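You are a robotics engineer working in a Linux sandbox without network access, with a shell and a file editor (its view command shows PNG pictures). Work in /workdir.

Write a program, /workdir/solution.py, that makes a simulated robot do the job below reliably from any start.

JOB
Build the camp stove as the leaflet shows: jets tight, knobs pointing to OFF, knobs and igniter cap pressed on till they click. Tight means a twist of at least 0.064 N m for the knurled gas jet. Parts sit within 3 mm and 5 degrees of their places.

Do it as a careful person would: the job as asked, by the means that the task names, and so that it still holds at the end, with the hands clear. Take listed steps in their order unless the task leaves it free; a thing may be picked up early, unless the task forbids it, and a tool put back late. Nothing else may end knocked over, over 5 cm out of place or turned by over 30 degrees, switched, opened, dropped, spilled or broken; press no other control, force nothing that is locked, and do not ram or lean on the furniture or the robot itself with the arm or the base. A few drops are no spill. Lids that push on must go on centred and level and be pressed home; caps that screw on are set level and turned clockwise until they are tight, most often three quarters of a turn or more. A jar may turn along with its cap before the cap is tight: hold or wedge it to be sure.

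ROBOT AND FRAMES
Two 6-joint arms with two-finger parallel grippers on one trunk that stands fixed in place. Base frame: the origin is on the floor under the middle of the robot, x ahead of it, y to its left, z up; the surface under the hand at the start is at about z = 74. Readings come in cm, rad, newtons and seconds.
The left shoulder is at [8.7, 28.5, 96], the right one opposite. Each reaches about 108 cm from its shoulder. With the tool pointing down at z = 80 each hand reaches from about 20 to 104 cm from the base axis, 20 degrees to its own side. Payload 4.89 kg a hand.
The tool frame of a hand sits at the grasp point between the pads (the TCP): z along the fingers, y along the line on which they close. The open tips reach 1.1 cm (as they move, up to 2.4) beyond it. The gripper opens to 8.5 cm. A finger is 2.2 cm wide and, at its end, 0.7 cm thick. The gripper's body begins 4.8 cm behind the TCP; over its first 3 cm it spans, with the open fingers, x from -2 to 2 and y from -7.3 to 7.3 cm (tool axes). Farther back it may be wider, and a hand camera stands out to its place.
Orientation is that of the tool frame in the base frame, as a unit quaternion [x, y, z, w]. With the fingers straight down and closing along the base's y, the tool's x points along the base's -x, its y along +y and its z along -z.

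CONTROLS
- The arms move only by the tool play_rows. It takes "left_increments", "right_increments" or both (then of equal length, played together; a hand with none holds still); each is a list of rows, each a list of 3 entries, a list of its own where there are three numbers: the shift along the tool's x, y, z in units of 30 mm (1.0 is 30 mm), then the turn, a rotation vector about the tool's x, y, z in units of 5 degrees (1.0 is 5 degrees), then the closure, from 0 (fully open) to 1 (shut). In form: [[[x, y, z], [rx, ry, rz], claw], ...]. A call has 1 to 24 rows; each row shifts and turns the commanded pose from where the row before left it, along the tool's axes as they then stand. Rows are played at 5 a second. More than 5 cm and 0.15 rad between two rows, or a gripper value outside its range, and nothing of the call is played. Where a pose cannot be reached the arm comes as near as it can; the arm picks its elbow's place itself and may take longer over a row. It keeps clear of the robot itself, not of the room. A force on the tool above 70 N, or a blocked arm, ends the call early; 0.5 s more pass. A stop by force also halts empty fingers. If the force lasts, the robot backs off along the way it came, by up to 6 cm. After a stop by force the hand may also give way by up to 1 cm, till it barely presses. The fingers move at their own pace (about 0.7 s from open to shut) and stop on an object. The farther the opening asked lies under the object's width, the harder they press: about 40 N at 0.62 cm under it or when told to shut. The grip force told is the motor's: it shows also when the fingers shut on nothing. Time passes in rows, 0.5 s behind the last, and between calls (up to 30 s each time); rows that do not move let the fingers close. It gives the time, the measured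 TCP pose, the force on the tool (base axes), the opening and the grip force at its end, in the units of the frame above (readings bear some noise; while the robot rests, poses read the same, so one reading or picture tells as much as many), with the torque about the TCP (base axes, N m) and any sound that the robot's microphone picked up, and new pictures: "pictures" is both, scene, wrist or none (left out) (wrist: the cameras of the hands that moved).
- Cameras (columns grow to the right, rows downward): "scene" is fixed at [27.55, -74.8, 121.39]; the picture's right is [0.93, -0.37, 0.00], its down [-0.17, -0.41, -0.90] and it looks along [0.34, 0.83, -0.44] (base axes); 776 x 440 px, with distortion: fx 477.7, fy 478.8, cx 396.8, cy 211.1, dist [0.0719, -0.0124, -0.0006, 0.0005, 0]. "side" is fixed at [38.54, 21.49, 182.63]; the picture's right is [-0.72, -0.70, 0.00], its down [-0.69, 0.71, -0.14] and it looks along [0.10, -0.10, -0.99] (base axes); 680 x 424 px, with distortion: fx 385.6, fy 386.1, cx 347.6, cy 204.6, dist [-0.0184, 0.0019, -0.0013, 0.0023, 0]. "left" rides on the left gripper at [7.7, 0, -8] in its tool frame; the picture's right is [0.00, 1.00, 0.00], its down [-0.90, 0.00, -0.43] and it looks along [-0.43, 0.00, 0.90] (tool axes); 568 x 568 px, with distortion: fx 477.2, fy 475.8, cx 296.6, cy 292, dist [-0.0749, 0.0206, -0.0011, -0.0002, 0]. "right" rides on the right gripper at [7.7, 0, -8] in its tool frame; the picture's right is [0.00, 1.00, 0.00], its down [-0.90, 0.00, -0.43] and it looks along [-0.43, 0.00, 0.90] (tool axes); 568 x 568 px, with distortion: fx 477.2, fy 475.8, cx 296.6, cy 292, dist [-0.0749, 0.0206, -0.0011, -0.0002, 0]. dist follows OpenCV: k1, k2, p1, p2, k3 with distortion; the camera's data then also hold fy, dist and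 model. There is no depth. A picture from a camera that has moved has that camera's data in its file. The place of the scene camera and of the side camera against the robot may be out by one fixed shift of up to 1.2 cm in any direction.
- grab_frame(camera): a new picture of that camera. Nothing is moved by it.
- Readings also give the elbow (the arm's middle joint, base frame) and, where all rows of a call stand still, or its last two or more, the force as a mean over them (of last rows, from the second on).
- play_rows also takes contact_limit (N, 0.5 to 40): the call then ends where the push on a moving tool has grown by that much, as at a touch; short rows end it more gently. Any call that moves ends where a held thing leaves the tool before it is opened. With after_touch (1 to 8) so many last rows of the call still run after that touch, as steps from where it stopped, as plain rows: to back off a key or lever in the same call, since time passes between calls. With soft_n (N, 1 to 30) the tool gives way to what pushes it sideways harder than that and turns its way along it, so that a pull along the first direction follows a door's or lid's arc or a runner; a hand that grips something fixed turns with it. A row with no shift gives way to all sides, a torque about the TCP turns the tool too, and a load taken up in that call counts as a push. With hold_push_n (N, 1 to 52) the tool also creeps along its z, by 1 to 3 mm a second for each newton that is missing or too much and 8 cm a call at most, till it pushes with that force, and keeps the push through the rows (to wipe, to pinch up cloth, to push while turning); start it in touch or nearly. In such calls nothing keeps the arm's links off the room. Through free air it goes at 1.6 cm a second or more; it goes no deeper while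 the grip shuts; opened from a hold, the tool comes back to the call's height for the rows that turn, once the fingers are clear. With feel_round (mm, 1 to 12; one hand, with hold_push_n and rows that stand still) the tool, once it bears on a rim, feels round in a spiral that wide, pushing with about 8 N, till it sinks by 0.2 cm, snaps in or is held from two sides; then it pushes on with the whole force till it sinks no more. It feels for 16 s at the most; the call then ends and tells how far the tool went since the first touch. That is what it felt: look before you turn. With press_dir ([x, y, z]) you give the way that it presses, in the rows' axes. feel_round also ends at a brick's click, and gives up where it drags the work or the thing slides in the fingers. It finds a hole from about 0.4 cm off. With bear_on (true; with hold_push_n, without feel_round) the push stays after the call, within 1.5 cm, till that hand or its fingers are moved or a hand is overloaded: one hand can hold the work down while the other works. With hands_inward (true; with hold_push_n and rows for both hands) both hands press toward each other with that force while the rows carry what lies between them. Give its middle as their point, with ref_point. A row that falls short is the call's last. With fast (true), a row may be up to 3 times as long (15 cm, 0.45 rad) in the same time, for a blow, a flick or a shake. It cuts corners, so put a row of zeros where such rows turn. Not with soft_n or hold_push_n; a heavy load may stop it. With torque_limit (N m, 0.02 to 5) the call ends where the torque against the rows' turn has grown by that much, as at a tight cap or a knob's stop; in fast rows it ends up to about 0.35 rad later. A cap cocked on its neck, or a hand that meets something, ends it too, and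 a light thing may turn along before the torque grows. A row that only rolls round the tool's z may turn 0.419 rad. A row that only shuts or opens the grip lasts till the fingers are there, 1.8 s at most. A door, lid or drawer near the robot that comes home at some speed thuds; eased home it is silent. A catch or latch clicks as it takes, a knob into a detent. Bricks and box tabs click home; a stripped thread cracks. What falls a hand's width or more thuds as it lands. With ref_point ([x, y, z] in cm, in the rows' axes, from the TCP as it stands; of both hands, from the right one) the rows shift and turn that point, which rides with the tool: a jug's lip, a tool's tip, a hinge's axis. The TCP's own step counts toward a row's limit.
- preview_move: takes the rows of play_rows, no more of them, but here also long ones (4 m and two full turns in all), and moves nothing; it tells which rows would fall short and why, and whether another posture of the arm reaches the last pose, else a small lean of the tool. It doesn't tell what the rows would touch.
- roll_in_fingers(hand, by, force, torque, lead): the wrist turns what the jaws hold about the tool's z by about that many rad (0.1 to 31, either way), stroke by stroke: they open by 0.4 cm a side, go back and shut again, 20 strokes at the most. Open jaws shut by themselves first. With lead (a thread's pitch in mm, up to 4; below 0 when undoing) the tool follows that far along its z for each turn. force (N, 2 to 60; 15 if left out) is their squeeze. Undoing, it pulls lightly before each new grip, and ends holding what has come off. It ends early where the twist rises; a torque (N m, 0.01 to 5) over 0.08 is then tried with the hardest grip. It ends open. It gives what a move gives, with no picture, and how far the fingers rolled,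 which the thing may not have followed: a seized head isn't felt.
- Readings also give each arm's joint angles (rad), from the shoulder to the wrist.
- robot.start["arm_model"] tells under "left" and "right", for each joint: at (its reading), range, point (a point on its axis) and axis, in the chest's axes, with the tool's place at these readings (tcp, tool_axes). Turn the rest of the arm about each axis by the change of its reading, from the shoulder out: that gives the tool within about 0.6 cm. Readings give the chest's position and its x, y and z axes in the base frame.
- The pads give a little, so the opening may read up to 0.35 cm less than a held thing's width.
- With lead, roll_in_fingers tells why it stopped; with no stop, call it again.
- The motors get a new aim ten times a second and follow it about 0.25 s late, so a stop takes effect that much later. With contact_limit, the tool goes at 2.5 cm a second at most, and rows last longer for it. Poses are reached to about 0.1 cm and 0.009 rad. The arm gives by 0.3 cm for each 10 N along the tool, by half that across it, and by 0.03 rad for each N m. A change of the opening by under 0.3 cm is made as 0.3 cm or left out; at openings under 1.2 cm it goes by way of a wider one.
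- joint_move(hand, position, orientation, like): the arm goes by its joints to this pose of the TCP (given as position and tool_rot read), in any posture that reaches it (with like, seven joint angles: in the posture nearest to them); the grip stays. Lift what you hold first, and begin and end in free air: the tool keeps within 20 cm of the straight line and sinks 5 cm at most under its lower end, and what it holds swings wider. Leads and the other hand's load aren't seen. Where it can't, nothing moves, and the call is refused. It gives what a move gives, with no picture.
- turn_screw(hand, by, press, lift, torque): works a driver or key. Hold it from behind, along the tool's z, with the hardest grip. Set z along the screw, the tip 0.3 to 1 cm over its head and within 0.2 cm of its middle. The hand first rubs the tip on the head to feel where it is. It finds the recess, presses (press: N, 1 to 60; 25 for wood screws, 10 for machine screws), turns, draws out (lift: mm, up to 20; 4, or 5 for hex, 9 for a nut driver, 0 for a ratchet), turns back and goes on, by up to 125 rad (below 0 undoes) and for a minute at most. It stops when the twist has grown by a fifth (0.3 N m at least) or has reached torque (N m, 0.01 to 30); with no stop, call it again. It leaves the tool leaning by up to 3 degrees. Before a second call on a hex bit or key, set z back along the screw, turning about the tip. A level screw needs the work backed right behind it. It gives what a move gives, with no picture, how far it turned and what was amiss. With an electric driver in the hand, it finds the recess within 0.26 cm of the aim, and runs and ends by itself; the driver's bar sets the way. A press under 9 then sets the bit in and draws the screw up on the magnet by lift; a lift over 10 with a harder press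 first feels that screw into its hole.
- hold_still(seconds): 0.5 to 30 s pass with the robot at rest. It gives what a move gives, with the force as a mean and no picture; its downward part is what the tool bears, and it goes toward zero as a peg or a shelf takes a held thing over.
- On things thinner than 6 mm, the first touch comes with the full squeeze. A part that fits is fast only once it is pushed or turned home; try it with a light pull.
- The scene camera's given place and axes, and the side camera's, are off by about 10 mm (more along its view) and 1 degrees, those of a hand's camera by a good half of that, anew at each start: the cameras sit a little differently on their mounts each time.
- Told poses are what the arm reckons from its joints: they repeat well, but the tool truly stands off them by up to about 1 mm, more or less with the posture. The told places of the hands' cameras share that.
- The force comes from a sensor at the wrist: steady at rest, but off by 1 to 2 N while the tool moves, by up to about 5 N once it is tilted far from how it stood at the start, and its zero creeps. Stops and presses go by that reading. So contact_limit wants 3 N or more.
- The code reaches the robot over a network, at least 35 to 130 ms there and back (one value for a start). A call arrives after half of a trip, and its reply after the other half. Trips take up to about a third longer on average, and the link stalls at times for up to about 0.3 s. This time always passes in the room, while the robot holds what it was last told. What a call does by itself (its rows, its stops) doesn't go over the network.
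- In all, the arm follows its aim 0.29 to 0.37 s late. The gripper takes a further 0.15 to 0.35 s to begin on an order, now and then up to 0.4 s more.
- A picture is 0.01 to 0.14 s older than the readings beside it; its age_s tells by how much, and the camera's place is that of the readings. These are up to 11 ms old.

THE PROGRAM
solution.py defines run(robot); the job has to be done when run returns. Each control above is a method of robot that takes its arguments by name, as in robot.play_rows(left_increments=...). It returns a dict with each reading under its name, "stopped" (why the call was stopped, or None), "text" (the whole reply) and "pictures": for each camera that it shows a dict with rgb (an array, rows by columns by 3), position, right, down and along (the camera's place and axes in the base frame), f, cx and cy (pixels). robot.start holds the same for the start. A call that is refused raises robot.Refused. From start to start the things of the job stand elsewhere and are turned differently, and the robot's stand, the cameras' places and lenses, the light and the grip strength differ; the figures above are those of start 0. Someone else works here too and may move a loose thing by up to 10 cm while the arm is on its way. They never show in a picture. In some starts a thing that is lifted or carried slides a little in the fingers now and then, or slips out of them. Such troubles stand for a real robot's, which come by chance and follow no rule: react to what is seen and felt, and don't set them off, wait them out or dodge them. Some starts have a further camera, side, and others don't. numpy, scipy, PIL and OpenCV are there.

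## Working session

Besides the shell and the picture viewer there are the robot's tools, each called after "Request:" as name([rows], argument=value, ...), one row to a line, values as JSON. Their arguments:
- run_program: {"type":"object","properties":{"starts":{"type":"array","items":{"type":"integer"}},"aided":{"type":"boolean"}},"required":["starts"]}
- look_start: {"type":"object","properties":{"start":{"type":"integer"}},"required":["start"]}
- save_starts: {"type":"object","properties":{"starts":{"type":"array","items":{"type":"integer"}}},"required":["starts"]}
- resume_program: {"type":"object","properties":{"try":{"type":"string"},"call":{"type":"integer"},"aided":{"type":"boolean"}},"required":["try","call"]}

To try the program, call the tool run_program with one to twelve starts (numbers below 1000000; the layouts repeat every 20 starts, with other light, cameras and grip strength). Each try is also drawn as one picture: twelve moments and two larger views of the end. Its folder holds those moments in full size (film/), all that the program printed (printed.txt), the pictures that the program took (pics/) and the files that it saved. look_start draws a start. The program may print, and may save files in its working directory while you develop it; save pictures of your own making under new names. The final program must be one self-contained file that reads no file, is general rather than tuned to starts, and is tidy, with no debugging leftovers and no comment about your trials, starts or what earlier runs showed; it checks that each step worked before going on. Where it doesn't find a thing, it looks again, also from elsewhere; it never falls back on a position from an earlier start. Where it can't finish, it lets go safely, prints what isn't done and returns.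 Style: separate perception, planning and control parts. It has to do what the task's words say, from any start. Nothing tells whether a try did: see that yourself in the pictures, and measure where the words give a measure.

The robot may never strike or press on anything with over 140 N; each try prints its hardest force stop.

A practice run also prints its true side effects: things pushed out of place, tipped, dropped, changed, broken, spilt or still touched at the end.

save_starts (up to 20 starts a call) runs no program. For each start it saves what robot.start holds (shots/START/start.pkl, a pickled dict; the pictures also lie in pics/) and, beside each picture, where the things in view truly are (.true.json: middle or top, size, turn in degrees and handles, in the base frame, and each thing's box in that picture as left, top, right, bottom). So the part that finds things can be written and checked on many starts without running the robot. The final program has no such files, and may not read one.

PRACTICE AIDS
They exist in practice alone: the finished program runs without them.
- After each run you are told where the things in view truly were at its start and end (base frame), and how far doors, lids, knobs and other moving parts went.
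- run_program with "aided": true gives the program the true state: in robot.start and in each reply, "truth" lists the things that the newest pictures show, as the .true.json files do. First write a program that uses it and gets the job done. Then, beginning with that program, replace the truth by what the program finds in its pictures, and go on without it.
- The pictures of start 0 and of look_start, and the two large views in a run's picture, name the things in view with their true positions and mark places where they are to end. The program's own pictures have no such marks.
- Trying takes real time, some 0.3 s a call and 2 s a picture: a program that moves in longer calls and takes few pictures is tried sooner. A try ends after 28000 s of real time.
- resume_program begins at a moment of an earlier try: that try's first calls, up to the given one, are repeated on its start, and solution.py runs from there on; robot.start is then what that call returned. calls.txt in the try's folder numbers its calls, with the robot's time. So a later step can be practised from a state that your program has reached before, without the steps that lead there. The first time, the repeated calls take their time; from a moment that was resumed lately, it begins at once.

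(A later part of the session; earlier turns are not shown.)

```bash
cd /workdir && sed -n 1,420p dev/p2_perception.py
```

```text
# ==================================================================== perception

class Camera:
    """What has been learnt about one hand camera: its seat on the mount and its white balance."""

    def __init__(self):
        self.correction = np.eye(4)
        self.white = np.ones(3, np.float32)
        self.slack = 0.7

    def balance(self, views):
        pixels = np.log(np.vstack([view.raw[::4, ::4].reshape(-1, 3) for view in views]) + 4.0)
        tints = (pixels - pixels[:, 1:2])[pixels[:, 1] > np.log(60)]
        grey = np.zeros(3)
        for spread in (0.2, 0.12, 0.08, 0.06):
            near = tints[norm(tints - grey, axis=1) < spread]
            if len(near) > 200:
                grey = np.median(near, axis=0)
        self.white = np.exp(-grey).astype(np.float32)


class View:
    """One picture with the place it was taken from."""

    def __init__(self, picture, camera, tool, opening):
        self.raw, self.camera, self.tool = picture['rgb'], camera, tool
        self.matrix = np.array([[picture['f'], 0, picture['cx']], [0, picture['fy'], picture['cy']], [0, 0, 1.0]])
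        self.distortion = np.array(picture['dist'], float)
        axes = np.column_stack([picture['right'], picture['down'], picture['along']])
        self.told = shift(*picture['position'])
        self.told[:3, :3] = Rotation.from_matrix(axes).as_matrix()
        self.fingers = Thing(fingers(opening), tool)
        self.size = np.array(self.raw.shape[1::-1])
        self.images = {}

    @property
    def pose(self):
        return self.told @ self.camera.correction

    @property
    def eye(self):
        return self.pose[:3, 3]

    def project(self, points):
        local = moved(inv(self.pose), points)
        depth = np.maximum(local[..., 2], 0.5)
        x, y = np.clip(local[..., 0] / depth, -1.5, 1.5), np.clip(local[..., 1] / depth, -1.5, 1.5)
        k1, k2, p1, p2, k3 = self.distortion
        rr = x * x + y * y
        gain = 1 + rr * (k1 + rr * (k2 + rr * k3))
        bent = np.stack([x * gain + 2 * p1 * x * y + p2 * (rr + 2 * x * x),
                         y * gain + p1 * (rr + 2 * y * y) + 2 * p2 * x * y], -1)
        return bent * self.matrix.diagonal()[:2] + self.matrix[:2, 2]

    def on_level(self, pixels, height):
        flat = cv2.undistortPoints(np.asarray(pixels, float).reshape(-1, 1, 2), self.matrix, self.distortion)
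        rays = np.column_stack([flat.reshape(-1, 2), np.ones(len(flat))]) @ self.pose[:3, :3].T
        return self.eye + rays * (height - self.eye[2]) / np.minimum(rays[:, 2:], -1e-3)

    def sees(self, points, others=(), pad=0.1):
        pixels = self.project(points)
        seen = ((pixels > 3) & (pixels < self.size - 4)).all(1)
        for thing, margin in [(self.fingers, self.camera.slack)] + [(other, pad) for other in others]:
            if seen.any():
                seen[seen] = ~thing.hides(self.eye, points[seen], margin)
        return seen

    def image(self, name):
        """The balanced picture ('rgb'), or a map of how well each pixel has a colour."""
        if name not in self.images:
            if name == 'rgb':
                self.images[name] = cv2.GaussianBlur(self.raw * self.camera.white, (0, 0), 0.8)
            else:
                self.images[name] = colour_map(self.image('rgb'), name).astype(np.float32)
        return self.images[name]

    def sample(self, name, pixels):
        grid = pixels.astype(np.float32)
        return cv2.remap(self.image(name), grid[..., 0], grid[..., 1], cv2.INTER_LINEAR,
                         borderMode=cv2.BORDER_REPLICATE)


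def colour_map(rgb, name):
    red, green, blue = np.log(rgb + 5).transpose(2, 0, 1)
    warm, yellow, level = red - green, green - blue, rgb[..., 1]
    if name == 'any':
        return np.ones_like(level)
    if name == 'brass':
        return ramp(yellow - 2 * warm, 0.15, 0.4) * ramp(yellow, 0.4, 0.6) * ramp(warm, -0.04, 0.05)
    if name == 'green':
        return ramp(0.3 * yellow - warm, 0.03, 0.14) * ramp(yellow, 0.9, 0.75) * ramp(yellow, 0.03, 0.12)
    if name == 'red':
        return ramp(warm - yellow, 0.15, 0.4)
    if name == 'print':
        detail = np.abs(np.log((level + 5) / (cv2.GaussianBlur(level, (0, 0), 3) + 5)))
        paper = colour_map(rgb, 'pale')
        return paper * ramp(cv2.GaussianBlur(detail * cv2.erode(colour_map(rgb, 'steel'), np.ones((9, 9))), (0, 0), 10), 0.005, 0.02)
    darkest, brightest = {'black': (0, 95), 'dark': (0, 140), 'steel': (50, 999), 'pale': (75, 999), 'white': (140, 999)}[name]
    grey = ramp(np.hypot(warm, yellow) - 0.25 * ramp(level, 90, 40), 0.25, 0.13)
    return grey * ramp(level, darkest - 15, darkest + 15) * ramp(level, brightest + 20, brightest - 20)


# ---- fitting a model's edges to pictures

@dataclass
class Edges:
    """Points along the edges that a thing should show in one view."""
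    view: View
    points: np.ndarray
    pixels: np.ndarray
    normals: np.ndarray
    signs: np.ndarray       # as in Mark, and OUTLINE on the thing's outline
    share: float            # of all its edges that are in sight


OUTLINE = 2


def along_loop(view, corners, spacing):
    """Evenly spaced points on a closed line, and the outward normals of its image."""
    pixels = view.project(corners)
    sides = np.roll(pixels, -1, 0) - pixels
    lengths = norm(sides, axis=1) + 1e-9
    ends = np.cumsum(lengths)
    at = np.arange(spacing / 2, ends[-1], spacing)
    side = np.searchsorted(ends, at)
    back = ((ends[side] - at) / lengths[side])[:, None]
    points = corners[side] * back + np.roll(corners, -1, 0)[side] * (1 - back)
    winding = np.sign((pixels[:, 0] * sides[:, 1] - pixels[:, 1] * sides[:, 0]).sum())
    return points, winding * unit(sides[side])[:, ::-1] * (1, -1)


def expected_edges(thing, view, others):
    kind = thing.kind
    eye = moved(inv(thing.pose), view.eye[None])[0]
    spacing = np.clip(50 * kind.radius / norm(eye - kind.middle), 2, 6)
    found = []
    for solid in kind.solids:
        corners = moved(thing.pose, solid.corners)
        hull = cv2.convexHull(view.project(corners).astype(np.float32), returnPoints=False).ravel()
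        points, normals = along_loop(view, corners[hull], spacing)
        local, free = moved(inv(thing.pose), points), np.ones(len(points), bool)
        for other in kind.solids:
            if other is not solid and len(points):
                free &= np.isinf(other.entry(eye, local, 0.02))
        found.append((points[free], normals[free], np.full(free.sum(), OUTLINE)))
    for mark in kind.marks:
        if mark.facing * unit(eye - mark.line.mean(0))[2] > (0.85 if mark.sunk else 0.3):
            points, normals = along_loop(view, moved(thing.pose, mark.line), spacing)
            free = mark.sunk | ~thing.hides(view.eye, points, 0.0)
            found.append((points[free], normals[free], np.full(free.sum(), mark.sign)))
    points, normals, signs = (np.concatenate(column) for column in zip(*found))
    seen = view.sees(points, others)
    return Edges(view, points[seen], view.project(points[seen]), normals[seen], signs[seen],
                 seen.sum() / max(len(seen), 1))


STEP = 0.5


def edge_response(edges, colour, span):
    """How much each place across each edge looks like that edge; STEP pixels apart, span each way."""
    across = np.arange(-span - 3, span + 3.1, STEP)
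    grid = edges.pixels[:, None] + edges.normals[:, None] * across[:, None]
    rgb = edges.view.sample('rgb', grid)
    slope = gaussian_filter1d(rgb, 1.2, axis=1, order=1) / STEP / (gaussian_filter1d(rgb.mean(2), 3, axis=1) + 30)[..., None]
    signs = edges.signs[:, None]
    strength = np.where(np.abs(signs) == 1, np.maximum(signs * slope.mean(2), 0), norm(slope, axis=2) / 3 ** 0.5)
    mask = edges.view.sample(colour, grid)
    inside, outside = np.roll(mask, 5, 1), np.roll(mask, -5, 1)
    weight = np.where(signs == OUTLINE, 0.15 + 0.35 * inside + 0.5 * np.maximum(inside - outside, 0), 1.0)
    return (weight * strength / (strength + 0.04))[:, 6:-6], strength[:, 6:-6]


def nearest_edges(edges, colour, window):
    """For each edge point: the offset in pixels of the likeliest edge close by, and how clear it is."""
    span = int(2 * window) + 2
    response, strength = edge_response(edges, colour, span)
    across = np.arange(-span, span + 0.1, STEP)[1:-1]
    before, here, after = strength[:, :-2], strength[:, 1:-1], strength[:, 2:]
    merit = response[:, 1:-1] * ((here >= before) & (here > after))
    best = np.arange(len(merit)), (merit * np.exp(-0.5 * (across / window) ** 2)).argmax(1)
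    fine = 0.5 * (before[best] - after[best]) / np.minimum(before[best] - 2 * here[best] + after[best], -1e-9)
    return across[best[1]] + STEP * np.clip(fine, -1, 1), merit[best]


def edge_motion(edges, about, scope):
    """How many pixels each edge moves outward when each freedom is used in full."""
    columns = []
    for step in np.diag(scope)[scope > 0]:
        nudged = moved(about @ twist(0.01 * step) @ inv(about), edges.points)
        columns.append(((edges.view.project(nudged) - edges.pixels) * edges.normals).sum(1) / 0.01)
    return np.column_stack(columns)


def vote(sights, colour, motion):
    """The step within the scope that brings most edge points onto edges in the pictures."""
    span = int(np.clip(np.abs(motion).sum(1).max(), 4, 70))
    response = np.vstack([edge_response(edges, colour, span)[0] for edges in sights])
    chosen = np.linspace(0, len(motion) - 1, min(len(motion), 350)).astype(int)
    response, motion = response[chosen], motion[chosen].astype(np.float32)
    freedoms, random = motion.shape[1], np.random.default_rng(0)
    best, size, count = np.zeros(freedoms), 1.0, min(1200, 40 ** freedoms)
    rows = np.arange(len(motion))[:, None]
    while True:
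        grain = size * np.median(norm(motion, axis=1)) / count ** (1 / freedoms)
        steps = np.vstack([best, np.clip(best + random.uniform(-size, size, (count, freedoms)), -1, 1)])
        smooth = gaussian_filter1d(response, max(0.7 * grain, 0.4) / STEP, axis=1)
        columns = np.clip((motion @ steps.T.astype(np.float32) + span) / STEP + 0.5, 0, response.shape[1] - 1)
        votes = smooth[rows, columns.astype(int)].mean(0) * (1 - 0.1 * (steps ** 2).mean(1))
        best, size = steps[votes.argmax()], size * 0.4
        if grain < 0.7:
            return best


def fit(thing, views, scope, others=(), about=None, search=True):
    """Move a model until its edges lie on those in the pictures.

    scope bounds three shifts and three turns in the frame `about` (the thing's own if None).
    Returns the pose and the support for it, from 0 to 1.
    """
    scope, trial = np.array(scope, float), Thing(thing.kind, thing.pose)
    about = thing.pose if about is None else about
    colour, total = thing.kind.colour, np.zeros(np.count_nonzero(scope))
    others = [other for other in others if other is not thing]
    for window in ([None] if search else []) + [2.5, 1.5, 1.0]:
        sights = edges_in_sight(trial, views, others)
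        if not sights:
            return thing.pose, 0.0
        motion = np.vstack([edge_motion(edges, about, scope) for edges in sights])
        if window is None:
            step = vote(sights, colour, motion)
        else:
            offsets, merits = np.hstack([nearest_edges(edges, colour, window) for edges in sights])
            step = np.zeros(len(total))
            for _ in range(4):
                weights = merits ** 2 / (1 + ((offsets - motion @ step) / (0.6 * window)) ** 2) ** 2
                normal = motion.T @ (motion * weights[:, None]) + 3 * np.eye(len(step))
                step = np.linalg.solve(normal, motion.T @ (weights * offsets) - 3 * total)
        total = np.clip(total + step, -1.5, 1.5)
        full = np.zeros(6)
        full[scope > 0] = total
        trial.pose = about @ twist(full * scope) @ inv(about) @ thing.pose
    return trial.pose, support(trial, views, others)


def edges_in_sight(thing, views, others):
    near = [view for view in views if np.abs(view.project(thing.middle[None]) - view.size / 2).max()
            < view.size[0] * (0.5 + thing.kind.radius / norm(thing.middle - view.eye))]
    sights = [expected_edges(thing, view, others) for view in near]
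    return [edges for edges in sights if len(edges.points) >= 12]


def in_sight(thing, views, others, share):
    """Whether two views should show at least that share of its edges."""
    sights = edges_in_sight(thing, views, [other for other in others if other is not thing])
    return sum(edges.share > share for edges in sights) >= 2


def edge_merits(thing, views, others):
    """How clear an edge is found at each point where the thing should show one, and the share of it in sight."""
    merits, share = [np.zeros(0)], 0.0
    for edges in edges_in_sight(thing, views, [other for other in others if other is not thing]):
        offsets, merit = nearest_edges(edges, thing.kind.colour, 1.2)
        merits.append(merit * np.exp(-0.5 * (offsets / 1.3) ** 2))
        share = max(share, edges.share)
    return np.concatenate(merits), share


def support(thing, views, others):
    merits, share = edge_merits(thing, views, others)
    return float(merits.mean() * min(1.0, max(share / 0.7, len(merits) / 120))) if len(merits) else 0.0


def calibrate(camera, views, stove):
    """Find the camera's true seat, with the stove's place and heading, from views of the bare stove."""
    sightings = []
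    for view in views:
        pose, merit = fit(Thing(FITTINGS, stove), [view], (1.5, 1.5, 0.8, 0, 0, 2))
        pose, merit = fit(Thing(FITTINGS, pose), [view], (0.3, 0.3, 0.5, 2, 2, 1), search=False)
        if merit > 0.3:
            sightings.append((view, pose))
    if len(sightings) < 2:
        return None
    for _ in range(3):
        data = []
        for view, pose in sightings:
            edges = expected_edges(Thing(FITTINGS, pose), view, ())
            offsets, merits = nearest_edges(edges, 'black', 1.2)
            weights = merits * np.where(edges.signs == OUTLINE, 0.4, 1.0)
            data.append((view, moved(inv(pose), edges.points), edges.pixels + edges.normals * offsets[:, None],
                         edges.normals * weights[:, None]))

        def stove_at(values):
            return stove @ shift(*values[6:8]) @ turn(Z, values[8])

        def errors(values):
            camera.correction = twist(values[:6])
            return np.concatenate([((view.project(moved(stove_at(values), points)) - pixels) * normals).sum(1)
                                   for view, points, pixels, normals in data] + [0.5 * values[:6]])

        values = least_squares(errors, np.r_[untwist(camera.correction), np.zeros(3)], loss='soft_l1', f_scale=0.3).x
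        camera.correction, stove = twist(values[:6]), stove_at(values)
        sightings = [(view, stove) for view, _ in sightings]
    camera.slack = 0.15
    return stove


# ---- finding things anywhere on the table

class Floor:
    """A grid over the table, for laying many views on top of each other."""

    def __init__(self, cell, xs=(25, 130), ys=(-75, 75)):
        self.cell = cell
        self.grid = np.stack(np.meshgrid(np.arange(*xs, cell), np.arange(*ys, cell), indexing='ij'), -1)

    def points(self, height):
        return np.dstack([self.grid, np.full(self.grid.shape[:2], height)])

    def colours(self, views, colour, height, others):
        """The share of the views in which each cell at that height has the colour."""
        points = self.points(height)
        total, count = np.zeros((2,) + points.shape[:2], np.float32)
        for view in views:
            seen = view.sees(points.reshape(-1, 3), others).reshape(total.shape)
            total += seen * view.sample(colour, view.project(points))
            count += seen
        return (total + 0.02) / (count + 0.1)

    def match(self, views, things, base, heights, band, headings, others=(), count=3, colour=None):
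        """The likeliest poses, at height base, of a group of things given in the group's own frame."""
        size = int((max(norm(moved(t.pose, t.kind.corners)[:, :2], axis=1).max() for t in things) + band) / self.cell)
        near = Floor(self.cell, *[(-size * self.cell, (size + 0.5) * self.cell)] * 2)
        layers = []
        for kind, height in itertools.product({thing.kind: 0 for thing in things}, heights):
            gap = np.min([thing.distance(near.points(height)) for thing in things if thing.kind is kind], axis=0)
            inside, around = gap < self.cell / 2, (gap >= self.cell) & (gap < band)
            layers.append((self.colours(views, colour or kind.colour, base + height, others),
                           (inside / inside.sum() - around / around.sum()).astype(np.float32)))
        best, best_heading = np.full((2,) + self.grid.shape[:2], -1.0)
        for angle in headings:
            rotation = cv2.getRotationMatrix2D((size, size), float(angle), 1)
            score = sum(cv2.filter2D(layer, -1, cv2.warpAffine(kernel, rotation, kernel.shape)) for layer, kernel in layers)
            best_heading[score > best], best = angle, np.maximum(best, score)
        poses = []
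        for _ in range(count):
            peak = np.unravel_index(best.argmax(), best.shape)
            poses.append(shift(*self.grid[peak], base) @ turn(Z, best_heading[peak]))
            best[norm(self.grid - self.grid[peak], axis=2) < 2.0] = -1
        return poses


RACK_SCOPE = (1.5, 1.2, 0, 0, 0, 5)


def best_fit(kind, poses, views, scope, others=()):
    return max((fit(Thing(kind, pose), views, scope, others) for pose in poses), key=lambda result: result[1])


def find_stove(views, table, others=()):
    guesses = Floor(0.5).match(views, [Thing(CASE, np.eye(4))], table + DECK_HEIGHT, [-0.01], 2.5, range(0, 180, 3))
    return best_fit(FITTINGS, [pose @ turn(Z, angle) for pose in guesses for angle in (0, 180)],
                    views, (2, 2, 0, 0, 0, 4), others)


def find_table(views, table, others):
    """The table's front edge: the straight line in front of all things along which the light steps up most."""
    floor = Floor(0.25, (24, 70), (-45, 45))
    points = floor.points(table)
    total, count = np.zeros((2,) + points.shape[:2])
    for view in views:
        seen = view.sees(points.reshape(-1, 3), others, 0.5).reshape(total.shape)
        light = np.log(view.sample('rgb', view.project(points)).mean(2) + 10)
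        total += seen * np.clip(gaussian_filter1d(light, 2, axis=0, order=1), -0.05, 0.05)
        count += seen
    steps, xs, ys = total / np.maximum(count, 1), floor.grid[:, 0, 0], floor.grid[0, :, 1]
    things = np.vstack([moved(thing.pose, thing.kind.corners) for thing in others])

    def merit(edge):
        rows = np.searchsorted(xs, edge[0, 3] - ys * edge[1, 0] / edge[0, 0]).clip(0, len(xs) - 1)
        return steps[rows, np.arange(len(ys))].mean() - (moved(inv(edge), things)[:, 0].min() < -0.5)

    return max((shift(x, 0, table) @ turn(Z, yaw) for x in xs for yaw in np.arange(-8, 8.1, 0.5)), key=merit)


def find_leaflet(views, table, others):
    guesses = Floor(1.0).match(views, [Thing(LEAFLET, np.eye(4))], table, [0.1, 4, 8], 4, range(-35, 36, 5),
                               others, 5, 'print')
    guesses = [fit(Thing(LEAFLET, pose), views, (4, 4, 0, 0, 0, 8), others)[0] for pose in guesses]
    return best_fit(LEAFLET, guesses, views, (2, 2, 0, 0, 0, 4), others)


def find_rack(views, table, kind, layout, others):
    """A rack, the plates that stand in it as in the layout, and their mean support."""
    top = min(plate.pose[2, 3] + plate.kind.high[2] for plate in layout)
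    options = []
    for guess in Floor(0.3).match(views, layout, table, [top - 0.2, top - 1.2], 1.7, range(0, 360, 4), others):
        plates = [Thing(plate.kind, guess @ plate.pose) for plate in layout]
        pose, merit = fit(Thing(kind, guess), views, RACK_SCOPE, others + plates)
        rack = Thing(kind, pose)
        fits = [fit_in_slot(Thing(plate.kind, pose @ plate.pose), views, others + [rack]) for plate in layout]
        options.append((rack, [Thing(plate.kind, found) for plate, (found, _) in zip(layout, fits)],
                        np.mean([merit] + [merit for _, merit in fits])))
    return max(options, key=lambda option: option[2])


def fit_in_slot(plate, views, others, slide=1.3):
    """A plate may have slid along its slot and may lean in it either way."""
    poses = [upright(plate.pose) @ turn(X, angle) for angle in (-5, 0, 5)]
    return best_fit(plate.kind, poses, views, (slide, 0.07, 0, 3, 0, 0), [other for other in others if other is not plate])


def covered(view, things, pad):
    """The mask of the pixels that these things and the fingers cover."""
    mask = np.zeros(view.raw.shape[:2], np.uint8)
    for thing in list(things) + [view.fingers]:
        margin = pad + view.camera.slack * (thing is view.fingers)
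```

```bash
cd /workdir && sed -n 420,620p dev/p2_perception.py
```

```text
        margin = pad + view.camera.slack * (thing is view.fingers)
        for solid in thing.kind.solids:
            corners = solid.corners + margin * np.sign(solid.corners - solid.corners.mean(0))
            hull = cv2.convexHull(view.project(moved(thing.pose, corners)).round().astype(np.int32))
            cv2.fillConvexPoly(mask, hull, 1)
    return mask > 0


def blobs(views, kind, level, others):
    """Places on a level where some view shows a patch of the kind's colour and about its size."""
    places = []
    for view in views:
        mask = (view.image(kind.colour) > 0.5) & ~covered(view, others, 0.25)
        mask = cv2.morphologyEx(mask.astype(np.uint8), cv2.MORPH_OPEN, np.ones((3, 3), np.uint8))
        _, _, stats, centres = cv2.connectedComponentsWithStats(mask)
        if len(centres) > 1:
            for point, area in zip(view.on_level(centres[1:], level + kind.middle[2]), stats[1:, 4]):
                full = np.pi * (kind.high[0] * view.matrix[0, 0] / norm(point - view.eye)) ** 2
                if 0.25 < area / full < 2.6 and 25 < point[0] < 125 and abs(point[1]) < 75:
                    places.append((abs(np.log(area / full)), point))
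    distinct = []
    for _, point in sorted(places, key=lambda place: place[0]):
        if all(norm(point - other) > 1.2 for other in distinct):
            distinct.append(point)
    return distinct


def find_standing(views, kinds, level, others):
    """Round parts that stand upright on a level, each with its support, best first."""
    fits = []
    for kind in kinds:
        for point in blobs(views, kind, level, others):
            pose, merit = fit(Thing(kind, shift(*point[:2], level)), views, (1.2, 1.2, 0, 0, 0, 0), others)
            fits.append((Thing(kind, pose), merit))
    found = []
    for thing, merit in sorted(fits, key=lambda result: -result[1]):
        if all(norm(thing.middle - other.middle) > 0.9 * (thing.kind.high[0] + other.kind.high[0]) for other, _ in found):
            found.append((thing, merit))
    return found


def read_arrow(pose, views, others=()):
    """A knob's pose turned so that its x is along the arrow, and the support for the arrow."""
    guesses = [pose @ turn(Z, angle) for angle in range(0, 360, 30)]
    arrow, merit = best_fit(ARROW, guesses, views, (0.15, 0.15, 0, 0, 0, 22), others)
    return pose @ turn(Z, heading(inv(pose) @ arrow)), merit


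# ---- finding a part that may lie in any way

def fresh_edges(view, colour, others):
    """A map of the edges that border on a colour and that no known thing accounts for."""
    rgb = view.image('rgb')
    slope = np.hypot(*(norm(cv2.Sobel(rgb, -1, *order, scale=0.125), axis=2) for order in ((1, 0), (0, 1))))
    slope /= 3 ** 0.5 * (cv2.GaussianBlur(rgb.mean(2), (0, 0), 1.5) + 30)
    detailed = [thing for thing in others if thing.kind is not CASE and thing.kind not in RACKS]
    fresh = np.where(covered(view, detailed, 0.1), 0.4, 1).astype(np.float32)
    for edges in (edges for thing in others for edges in edges_in_sight(thing, [view], others)):
        for pixel, reach in zip(edges.pixels, 3 * edges.normals[:, ::-1] * (1, -1)):
            cv2.line(fresh, *((pixel + side * reach).round().astype(int).tolist() for side in (-1, 1)), 0.25, 5)
    mask = cv2.dilate(view.image(colour), np.ones((5, 5)))
    return cv2.dilate(ramp(slope, 0.015, 0.06) * mask * fresh, np.ones((3, 3)))


class Volume:
    """For each small cell of the room over the table: how well the views agree that a new edge runs through it."""
    CELL = 0.3

    def __init__(self, views, colour, centre, others):
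        axes = [np.arange(low, high, self.CELL) for low, high in zip(centre - (24, 24, -0.3), centre + (24, 24, 19))]
        self.origin = np.array([axis[0] for axis in axes])
        self.values = np.zeros([len(axis) for axis in axes], np.float32)
        points = np.stack(np.meshgrid(*axes, indexing='ij'), -1).reshape(len(axes[0]), -1, 3)
        marks = np.array([cv2.remap(fresh_edges(view, colour, others), view.project(points).astype(np.float32), None,
                                    cv2.INTER_NEAREST).ravel() for view in views])
        cells = np.flatnonzero(marks.sum(0) > 0.3 * len(views))
        points = points.reshape(-1, 3)[cells]
        seen = np.array([view.sees(points, others, 0.0) for view in views])
        free = gaps(points[:, None], 0.0, others) > 0.1
        self.values.flat[cells] = free * ((seen * marks[:, cells]).sum(0) / (np.maximum(seen.sum(0), 2.5) + 0.3)) ** 2
        self.wide = gaussian_filter(self.values, 1.1)

    def best_points(self, values, count):
        cells = np.argpartition(-values.ravel(), count)[:count]
        cells = cells[np.argsort(-values.flat[cells])]
        return self.origin + self.CELL * np.column_stack(np.unravel_index(cells, values.shape))

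    def at(self, values, points):
        cells = np.clip(((points - self.origin) / self.CELL).round().astype(int), -1, np.array(values.shape) - 1)
        return values[cells[..., 0], cells[..., 1], cells[..., 2]]


def distinct(poses, places, apart, count):
    """The first few of these poses whose places lie apart from each other."""
    chosen, left = [], np.ones(len(poses), bool)
    while left.any() and len(chosen) < count:
        chosen.append(left.argmax())
        left &= np.abs(places - places[chosen[-1]]).max(1) > apart
    return poses[chosen]


def plate_guesses(kind, volume):
    """Lay the plate's outline through pairs of likely cells, then shake the best poses into place."""
    random = np.random.default_rng(0)
    grid = np.array([(x, 0, z) for x in np.arange(kind.low[0], kind.high[0] + 0.01, 0.1) for z in np.arange(0, kind.high[2] + 0.01, 0.1)])
    model = Thing(kind, np.eye(4))
    beside = np.array([model.distance(grid + step) > 0.01 for step in (0.1 * X, -0.1 * X, 0.1 * Z, -0.1 * Z)])
    rim = np.flatnonzero((model.distance(grid) < 0.01) & beside.any(0))
    outline = distinct(grid[rim], grid[rim], 0.75, 99)
    tangents = np.where(beside[:2, rim].any(0)[:, None], Z, X)
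    points = volume.best_points(volume.values, 3000)
    pairs = points[(random.random((40000, 2)) ** 1.5 * len(points)).astype(int)]
    pairs = pairs[np.abs(norm(pairs[:, 0] - pairs[:, 1], axis=1) - 6) < 3]
    on_line = volume.at(volume.values, pairs[:, :1] + np.linspace(0, 1, 12)[:, None] * (pairs[:, 1:] - pairs[:, :1])).mean(1)
    pairs = pairs[np.argsort(-on_line)]
    pairs = distinct(pairs, np.hstack([pairs.mean(1), np.abs(pairs[:, 0] - pairs[:, 1])]), 1.2, 150)
    pair, spot = random.integers(len(pairs), size=200000), random.integers(len(rim), size=200000)

    def frames(origins, along, across):
        poses, third = np.tile(np.eye(4), (len(along), 1, 1)), unit(np.cross(along, across))
        poses[:, :3] = np.stack([along, np.cross(third, along), third, origins], -1)
        return poses

    poses = (frames(pairs[pair].mean(1), unit(pairs[pair, 1] - pairs[pair, 0]), random.normal(size=(len(pair), 3)))
             @ inv(frames(grid[rim], tangents, Y))[spot])
    centred = shift(*kind.middle)
    poses = poses[np.argsort(-volume.at(volume.wide, moved(poses, outline)).mean(1))[:400]]
    for size in np.geomspace(1, 0.15, 10):
        steps = random.normal(size=(len(poses), 60, 6)) * size * (0.5, 0.3, 0.5, 5, 4, 4) * (np.arange(60) > 0)[:, None]
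        tried = poses[:, None] @ centred @ twist(steps) @ inv(centred)
        scores = volume.at(volume.wide if size > 0.4 else volume.values, moved(tried, outline)).mean(2)
        poses = tried[np.arange(len(poses)), scores.argmax(1)][np.argsort(-scores.max(1))[:int(0.85 * len(poses))]]
    return distinct(poses, np.hstack([poses[:, :3, 3], 8 * poses[:, :3, 2], 8 * np.abs(poses[:, :3, 1])]), 0.8, 10)


def round_guesses(kind, volume):
    """Lay the part's rims into the thickest clouds of likely cells: upright, upside down, askew and on its side."""
    clouds = volume.best_points(gaussian_filter(volume.values, 0.7 * kind.high[0] / volume.CELL), 20000)
    attitudes = np.array([turn(Z, yaw) @ turn(Y, tilt) @ shift(*-kind.middle)
                          for tilt in range(0, 181, 30) for yaw in range(0, 360, 45 if tilt % 180 else 360)])
    rims = moved(attitudes, kind.solids[0].corners[::5])
    steps = np.array(list(itertools.product(np.linspace(-1, 1, 9), repeat=3))) * 0.7 * kind.high[0]
    for cloud in distinct(clouds, clouds, 1.3 * kind.high[0], 5):
        scores = volume.at(volume.wide, cloud + steps[:, None, None] + rims).mean(2)
        yield [shift(*cloud + step) @ attitude for step, attitude in zip(steps[scores.argmax(0)], attitudes)]


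def fit_freely(part, views, others, reach, angle, search=True):
    """Fit a part in all its freedoms. Returns it with the evidence for it, which is below 0 if it isn't there."""
    scope = (reach, reach, reach, angle, angle, angle * part.kind.flat)
    part = Thing(part.kind, fit(part, views, scope, others, part.centred, search)[0])
    points = part.skin() if part.kind.flat else moved(part.pose, part.kind.solids[0].corners)
    inside = (gaps(points[:, None], 0.0, others) < -0.12) | (points[:, 2] < TABLE_HEIGHT - 0.5)
    merits, _ = edge_merits(part, views, others)
    return part, (merits * ramp(inside.mean(), 0.4, 0.2) - 0.25).sum() - 1


def right_way_up(part, views, others):
    """Parts look much the same when turned over, so fit both ways and weigh the fine detail."""
    options = []
    for pose in (part.pose, part.turned(X, 180)):
        option, evidence = fit_freely(Thing(part.kind, pose), views, others, 0.3, 6)
        if part.kind is KNOB:
            option.pose = read_arrow(option.pose, views, others + [option])[0]
            evidence += (edge_merits(Thing(ARROW, option.pose), views, others + [option])[0] - 0.25).sum()
        options.append((evidence, option))
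    return max(options, key=lambda option: option[0])[1]


def plausible(part, views, others):
    """Whether a fitted model rests on something and is filled with its colour."""
    corners = moved(part.pose, part.kind.solids[0].corners)
    points = np.vstack([corners + share * (corners.mean(0) - corners) for share in (0.2, 0.45, 0.7)])
    colours = np.concatenate([view.sample(part.kind.colour, view.project(points[None]))[0, view.sees(points, others)]
                              for view in views] + [[0]])
    skin = part.skin()
    return colours.mean() > 0.4 and min(gaps(skin[None], 0.0, others)[0], skin[:, 2].min() - TABLE_HEIGHT) < 0.8


def find_anywhere(kind, views, centre, likely, others):
    """A part that is at one of the likely poses or anywhere around a spot on the table, and the support for it."""
    volume, guesses = Volume(views, kind.colour, centre, others), list(likely)
    if kind.flat:
        guesses += list(plate_guesses(kind, volume))
    else:
        for poses in round_guesses(kind, volume):
            rough = [fit_freely(Thing(kind, pose), views[:3], others, 0.8, 20, False) for pose in poses]
            guesses += [part.pose for part, _ in sorted(rough, key=lambda result: -result[1])[:3]] + [poses[0], poses[-1]]
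    fits = [fit_freely(Thing(kind, pose), views, others, *((0.5, 7) if kind.flat else (0.9, 15))) for pose in guesses]
    for part, evidence in sorted(fits, key=lambda result: -result[1]):
        if evidence > 0 and plausible(part, views, others):
            part = right_way_up(part, views, others)
            return part, support(part, views, others)
    return None, 0.0
```

```bash
cd /workdir && sed -n 1,310p dev/p3_planning.py
```

```text
# ====================================================================== planning

class Kinematics:
    """Closed-form reach of one arm, elbow up, with the link lengths taken from the robot's model."""

    def __init__(self, model, chest):
        points, axes = np.array(model['point']) + chest, np.array(model['axis'])
        self.base = points[0]
        self.upper_arm = norm(np.cross(points[3] - points[1], axes[1]))
        self.forearm = norm(np.cross(points[4] - points[3], axes[1]))
        self.offset = (points[5] - points[0]) @ axes[1]
        self.wrist = norm(np.cross(points[6] - points[5], axes[6]))
        self.hand = norm(np.cross(np.array(model['tcp']) + chest - points[5], axes[5]))

    def solve(self, tools):
        """For tool poses: the reach in reserve (below 0 if out of reach), the wrist's roll and the links."""
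        along = tools[:, :3, 2]
        wrist = tools[:, :3, 3] - self.hand * along
        out = wrist - self.base
        radius = norm(out[:, :2], axis=1)
        bearing = np.arctan2(out[:, 1], out[:, 0]) - np.arcsin(np.clip(self.offset / radius, -1, 1))
        ahead = np.column_stack([np.cos(bearing), np.sin(bearing), 0 * bearing])
        across = np.cross(Z, ahead)
        link = unit(np.cross(along, across))
        knuckle = wrist - self.wrist * link
        forward, up = ((knuckle - self.base) * ahead).sum(1), knuckle[:, 2] - self.base[2]
        span = np.hypot(forward, up)
        bend = (self.upper_arm ** 2 + span ** 2 - self.forearm ** 2) / (2 * self.upper_arm * span)
        rise = np.arctan2(up, forward) + np.arccos(np.clip(bend, -1, 1))
        elbow = self.base + self.upper_arm * (np.cos(rise)[:, None] * ahead + np.sin(rise)[:, None] * Z)
        roll = np.degrees(np.arctan2(-(tools[:, :3, 1] * link).sum(1), -(tools[:, :3, 0] * link).sum(1)))
        pitch = np.degrees(np.arctan2(link[:, 2], (link * ahead).sum(1)))
        awkward = ((np.abs((along * across).sum(1)) > 0.95) | (np.abs(roll) > 171) | (pitch < -70) | (pitch > 105)
                   | (radius < 26) | (span < 24) | (rise > np.radians(135)))
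        reserve = np.where(awkward, -9.0, self.upper_arm + self.forearm - 0.35 - span)
        inner = knuckle - self.offset * across
        links = [wrist, knuckle, inner] + [inner + share * (elbow - inner) for share in (0.2, 0.4, 0.6, 0.8, 1.0)]
        return reserve, roll, np.stack(links, 1)


LINK_RADIUS = 6.0
HAND_BODY = np.array([(0, -1.7, -7, 2.2), (0, 1.7, -7, 2.2), (0, 0, -10.5, 4), (0, 0, -14, 4), (0, 0, -18, 4.4),
                      (8.3, 0, -9.3, 2.4), (5, 0, -11.5, 1.8)])


def hand_shape(opening, closed=None):
    """Spheres (x, y, z, radius) that make up the hand; the tips stand out as far as they will when closed."""
    tip, inner = tip_reach(opening if closed is None else closed), opening / 2
    finger = [(x, inner + y, tip - back, 0) for x in (-1.1, -0.55, 0, 0.55, 1.1)
              for y, back in ((0, 0), (0.35, 0), (0.7, 0), (1.4, 0.65))]
    finger += [(x, inner + y, tip - back, 0) for x in (-1.1, 1.1) for y in (0, 0.7, 1.4) for back in (0.65, 1.3, 2, 2.8, 3.6)]
    finger += [(x, y, z, radius) for x in (-0.5, 0.5) for y, z, radius in (
        (inner + 1.2, tip - 4.5, 1.0), (inner + 2.2, tip - 5.2, 1.1), (inner / 2 + 3.8, tip / 2 - 6.4, 1.2), (5.3, -7.6, 1.4))]
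    finger = np.array(finger)
    return np.vstack([finger, finger * (1, -1, 1, 1), HAND_BODY])


def load_shape(part):
    points = part.skin()
    return np.column_stack([points, np.zeros(len(points))])


class Planner:
    """Plans for one arm among the things that the scene knows of."""
    ROOM_SIDE = 74.0

    def __init__(self, side, kinematics, scene):
        self.side, self.kinematics, self.scene = side, kinematics, scene
        self.other_arm = np.zeros((0, 4))
        self.random, self.variety = np.random.default_rng(0), 0.0   # varies the plans when a step is tried again

    def spheres(self, tools, shape):
        reserve, roll, links = self.kinematics.solve(tools)
        points = np.concatenate([moved(tools, shape[:, :3]), links], 1)
        return reserve, roll, points, np.r_[shape[:, 3], np.full(links.shape[1], LINK_RADIUS)]

    def check(self, tools, shape, things):
        """The reserve of reach, the roll and the clearance at each tool pose."""
        reserve, roll, points, radii = self.spheres(tools, shape)
        gap, able = np.full(len(tools), -9.0), reserve > 0
        if able.any():
            points = points[able]
            least = np.minimum(gaps(points, radii, things), (self.ROOM_SIDE - np.abs(points[..., 1]) - radii).min(1))
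            for *centre, radius in self.other_arm:
                least = np.minimum(least, (norm(points - centre, axis=2) - radii).min(1) - radius)
            gap[able] = least
        return reserve, roll, gap

    def costs(self, tools, shape, close=(), approach=0.0, gone=None):
        """How awkward each tool pose is, inf if it can't be had. The hand may come right up to things in `close`."""
        flat = tools.reshape(-1, 4, 4)
        apart = [thing for thing in self.scene.things() if thing not in close and thing is not gone]
        reserve, roll, _ = self.kinematics.solve(flat)
        able, gap = (reserve > 0) & (flat[:, 2, 2] < 0.3), np.zeros(len(flat))
        on_the_way = [(close, approach, 0.04), (apart, approach, 0.15), (apart, 0.4 * approach, 0.15)] if approach else []
        tests = [(close, 0, 0.04)] + on_the_way + [(apart, 0, 0.2)]
        for things, distance, needed in tests:
            if able.any() and things:
                gap[able] = self.check(backed_off(flat[able], distance), shape, things)[2]
                able &= gap > needed
        if able.any() and approach:
            gap[able] = np.minimum(gap[able], self.check(raised(flat[able], 1.0), shape, close)[2] + 0.3)
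        across = -np.sign(self.kinematics.base[1]) * flat[:, 1, 3]
        cost = (2.5 * ramp(gap, 1.0, 0.2) + ramp(reserve, 5, 0) + (roll / 180) ** 2 + 4 * ramp(across, 5, 45)
                + 2 * (1 + flat[:, 2, 2]) + self.variety * self.random.random(len(flat)))
        return np.where(able, cost, np.inf).reshape(tools.shape[:-2])

    def viewpoint(self, target, direction, distance, size, near, shape, loyalty=1.0):
        """A tool pose, turned much like `near`, from which the camera sees a thing of that size along direction."""
        tools = np.concatenate([VIEW_TURNS, YAWS @ near])
        wish = direction @ tools[:, :3, :3]
        lowest = np.degrees(np.arctan(size / distance)) - 4
        forward = np.clip(np.degrees(np.arctan2(-wish[:, 0], wish[:, 2])), lowest, max(lowest, 28))
        sideways = np.clip(np.degrees(np.arctan2(wish[:, 1], wish[:, 2])), -17, 17)
        rays = unit(np.column_stack([-np.tan(np.radians(forward)), np.tan(np.radians(sideways)), np.ones(len(tools))]))
        tools[:, :3, 3] = target - np.einsum('kij,kj->ki', tools[:, :3, :3], distance * rays + CAMERA_ON_TOOL[:3, 3])
        miss = np.degrees(np.arccos(np.clip((rays * unit(wish)).sum(1), -1, 1)))
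        swing = np.degrees(Rotation.from_matrix(near[:3, :3].T @ tools[:, :3, :3]).magnitude())
        cost = miss / 10 + loyalty * swing / 90 + self.costs(tools, shape + (0, 0, 0, 1.0))
        return tools[cost.argmin()] if np.isfinite(cost.min()) else None

    def within_reach(self, tool):
        inward = unit((self.kinematics.base - tool[:3, 3]) * (1, 1, 0))
        steps = np.arange(0, 25, 0.5)
        tools = np.array([shift(*inward * step) @ tool for step in steps])
        return tools[(self.kinematics.solve(tools)[0] > np.where(steps, 0.1, -0.1)).argmax()]

    def route(self, start, goal, shape):
        """Tool poses, one a row, that lead clear of everything from start to goal; None if there is no way."""
        path = self.arch(start, goal, shape)
        for yaw in (0, 90, -90) if path is None else ():
            via = shift(60, np.sign(self.kinematics.base[1]) * 30, 110) @ turn(Z, yaw) @ TOOL_DOWN
            legs = [self.arch(start, via, shape), self.arch(via, goal, shape)]
            if all(leg is not None for leg in legs):
                return np.concatenate(legs)
        return path

    def arch(self, start, goal, shape):
        """The lowest clear path that goes straight, or up, across and down."""
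        ends, things = np.array([start, goal]), self.scene.things()
        _, rolls, end_gaps = self.check(ends, shape, things)
        lowest = max(start[2, 3], goal[2, 3])
        for height, inward in [(None, 0)] + [(lowest + up, inward) for inward in (0, 12) for up in range(0, 34, 3)]:
            keys = [start, goal]
            if height is not None:
                tops = [shift(*unit((self.kinematics.base - end[:3, 3]) * (1, 1, 0)) * inward) @ raised(end, height - end[2, 3])
                        for end in ends]
                keys = [start] + [self.within_reach(top) for top in tops] + [goal]
            for extra in (0, 360, -360):
                path = np.concatenate([glide(a, b, extra if index == len(keys) // 2 - 1 else 0)
                                       for index, (a, b) in enumerate(zip(keys, keys[1:]))])
                reserve, roll, _ = self.kinematics.solve(path)
                if np.abs(np.diff(np.r_[rolls[0], roll])).max() < 60:
                    break
            else:
                continue
            fine = np.concatenate([path, halfway(path)])
            away = norm(fine[:, None, :2, 3] - ends[:, :2, 3], axis=2)
            needed = np.minimum((np.minimum(0.6 * end_gaps, end_gaps - 0.1) + 0.1 * away).min(1), 1.8)
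            if reserve.min() > -0.1 and (self.check(fine, shape, things)[2] >= needed).all():
                return path
        return None

    def swing(self, axis, tool, shape, close, sign):
        """How many degrees the tool can turn about a pose's z before it meets something or its reach ends."""
        angles = np.arange(8, 300, 8)
        tools = np.array([axis @ shift(z=0.3) @ turn(Z, sign * angle) @ inv(axis) @ tool for angle in angles])
        roll = self.kinematics.solve(np.concatenate([tool[None], tools]))[1]
        able = np.isfinite(self.costs(tools, shape, close)) & (np.abs(np.diff(roll)) < 30) & (np.abs(roll[1:]) < np.maximum(150, np.abs(roll[:-1])))
        return 8 * int(np.cumprod(able).sum())


YAWS = np.array([turn(Z, angle) for angle in range(0, 360, 15)])
VIEW_TURNS = np.concatenate([YAWS @ turn(Y, pitch) @ turn(X, bank) @ TOOL_DOWN
                             for pitch in (-30, -15, 0, 15, 30) for bank in (-15, 0, 15)])


def glide(start, goal, extra=0.0, stride=4.5, swing=7.5):
    """Poses from start (left out) to goal that ease in and out; extra adds whole turns about the vertical."""
    x, y, z, w = Rotation.from_matrix(goal[:3, :3] @ start[:3, :3].T).as_quat()
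    yaw = (np.degrees(2 * np.arctan2(z, w)) + 180) % 360 - 180 + extra
    rest = Rotation.from_matrix((turn(Z, -yaw) @ goal)[:3, :3] @ start[:3, :3].T).as_rotvec()
    way = goal[:3, 3] - start[:3, 3]
    size = max(norm(way) / stride, np.hypot(yaw, np.degrees(norm(rest))) / swing)
    count = int(np.ceil(size)) + 2 if size > 0.3 else 1
    pace = np.minimum(np.minimum(np.arange(1, count + 1), np.arange(count, 0, -1)), 3)
    shares = (np.cumsum(pace) / pace.sum())[:, None]
    poses = np.tile(np.eye(4), (count, 1, 1))
    turning = Rotation.from_rotvec(shares * np.radians(yaw) * Z) * Rotation.from_rotvec(shares * rest)
    poses[:, :3, :3] = turning.as_matrix() @ start[:3, :3]
    poses[:, :3, 3] = start[:3, 3] + shares * way
    return poses


def halfway(path):
    middles = path[1:].copy()
    middles[:, :3, 3] = (path[1:, :3, 3] + path[:-1, :3, 3]) / 2
    return middles


def backed_off(tools, distance):
    """Tool poses drawn back within the plane of the pads: upward where that frees the fingers, else along them."""
    closing, along = tools[..., :3, 1], tools[..., :3, 2]
    up = Z - closing * closing[..., 2:]
    tools = tools.copy()
    tools[..., :3, 3] += distance * np.where((norm(up, axis=-1) > 0.9)[..., None], unit(up), -along)
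    return tools


# ---- grips and carries

HOPELESS = 40.0   # the cost of leaving a part where no way on is known


@dataclass
class Grips:
    """Tool poses on a part, in the part's frame, that all close to one width, and what each costs."""
    width: float
    opening: float
    poses: np.ndarray
    ways: np.ndarray        # for each grip, the tool poses that the open fingers go through before they shut
    costs: np.ndarray
    symmetries: np.ndarray
    usual: bool = False

    @property
    def release(self):
        return self.opening if self.width < 1.2 else self.width + 0.7

    def only(self, chosen):
        return replace(self, poses=self.poses[chosen], ways=self.ways[chosen], costs=self.costs[chosen])

    def fitting(self, kind):
        """Those in which the open hand doesn't run into the part itself."""
        shape = hand_shape(self.opening, self.width)
        return self.only(gaps(moved(self.ways[:, 0], shape[:, :3]), shape[:, 3], [Thing(kind, np.eye(4))]) > 0.04)


@dataclass
class Carry:
    """One arm goes along `way`, takes a part with a grasp and leaves it at pose `goal`."""
    cost: float
    side: str = ''
    grips: Grips = None
    way: np.ndarray = None
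    grasp: np.ndarray = None
    goal: np.ndarray = None


@dataclass
class Drag:
    """One arm sets its shut fingertips on a part at pose `tool` and slides it by the vector `way`."""
    cost: float
    side: str = ''
    tool: np.ndarray = None
    way: np.ndarray = None


def symmetries(kind):
    return YAWS[:1] if kind is KNOB else YAWS[::12] if kind.flat else YAWS


def approach_height(kind):
    return 3.5 if kind.flat else 5.0


@cache
def usual_grips(kind):
    """The grips from above on a part that stands upright."""
    poses, costs, reach = [], [], tip_reach(kind.width)
    if kind.flat:
        end = kind.high[0] - 1.4
        for along, tilt in itertools.product((0, -2, 2, -end, end), range(-60, 61, 15)):
            poses.append(shift(along, 0, kind.tip_height + 1) @ turn(Y, tilt) @ TOOL_DOWN @ shift(z=1 - reach))
            costs.append(abs(tilt) / 12 + 0.3 * abs(along))
    else:
        for yaw, tilt in itertools.product(YAWS if kind is KNOB else YAWS[:1], range(-36, 37, 12)):
            inset = max(0.45, 1.1 - abs(tilt) / 30)
            poses.append(yaw @ shift(z=kind.tip_height + inset * abs(np.sin(np.radians(tilt)))) @ turn(Y, tilt)
                         @ TOOL_DOWN @ shift(np.sign(tilt) * (1.1 - inset), 0, -reach))
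            costs.append(abs(tilt) / 6)
    poses, opening = np.array(poses), 2.3 if kind.flat else kind.width + 1.4
    return Grips(kind.width, opening, poses, poses[:, None], np.array(costs), symmetries(kind), True).fitting(kind)


def hook_grips(kind):
    """For a plate that lies flat and overhangs: one finger goes under an edge and tips it up about the far one."""
    opening, poses, ways, costs = 2.6, [], [], []
    for edge, along, pitch, angle in itertools.product(range(0, 360, 90), (-0.55, 0, 0.55), (-25, 0, 25), (-45, -35, -25, 25, 35, 45)):
        half_length, half_span = (kind.high[0], kind.middle[2])[::-1 if edge % 180 else 1]
        hinge = shift(*kind.middle) @ turn(Y, edge) @ shift(along * half_length, 0, -half_span)
        pads = turn(Y, pitch) @ TOOL_DOWN @ shift(z=1.3 - tip_reach(kind.width))
        poses.append(hinge @ shift(z=2 * half_span) @ pads)
        ways.append([hinge @ turn(X, share * angle) @ shift(z=2 * half_span) @ turn(X, (1 - share) * angle)
                     @ shift(0, (share - 1) * np.sign(angle) * (opening / 2 - 0.5)) @ pads for share in np.linspace(0, 1, 5)])
        costs.append(5 + abs(along) + abs(pitch) / 15 + abs(abs(angle) - 35) / 10)
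    return Grips(kind.width, opening, np.array(poses), np.array(ways), np.array(costs), YAWS[:1]).fitting(kind)


@cache
def odd_grips(kind):
    """The sorts of grips for a part that lies in any way."""
    def pinch(width, cost, frames, pitches, spots):
        """Close along each frame's y, with its origin at each spot (across, from the tips, cost) on the pads."""
        choices = list(itertools.product(frames, pitches, spots))
        poses = np.array([frame @ turn(Y, pitch) @ TOOL_DOWN @ shift(across, 0, depth - tip_reach(width))
                          for frame, pitch, (across, depth, _) in choices])
        costs = np.array([cost + spot[2] + 0.2 * norm(frame[:3, 3] - kind.middle) for frame, _, spot in choices])
```

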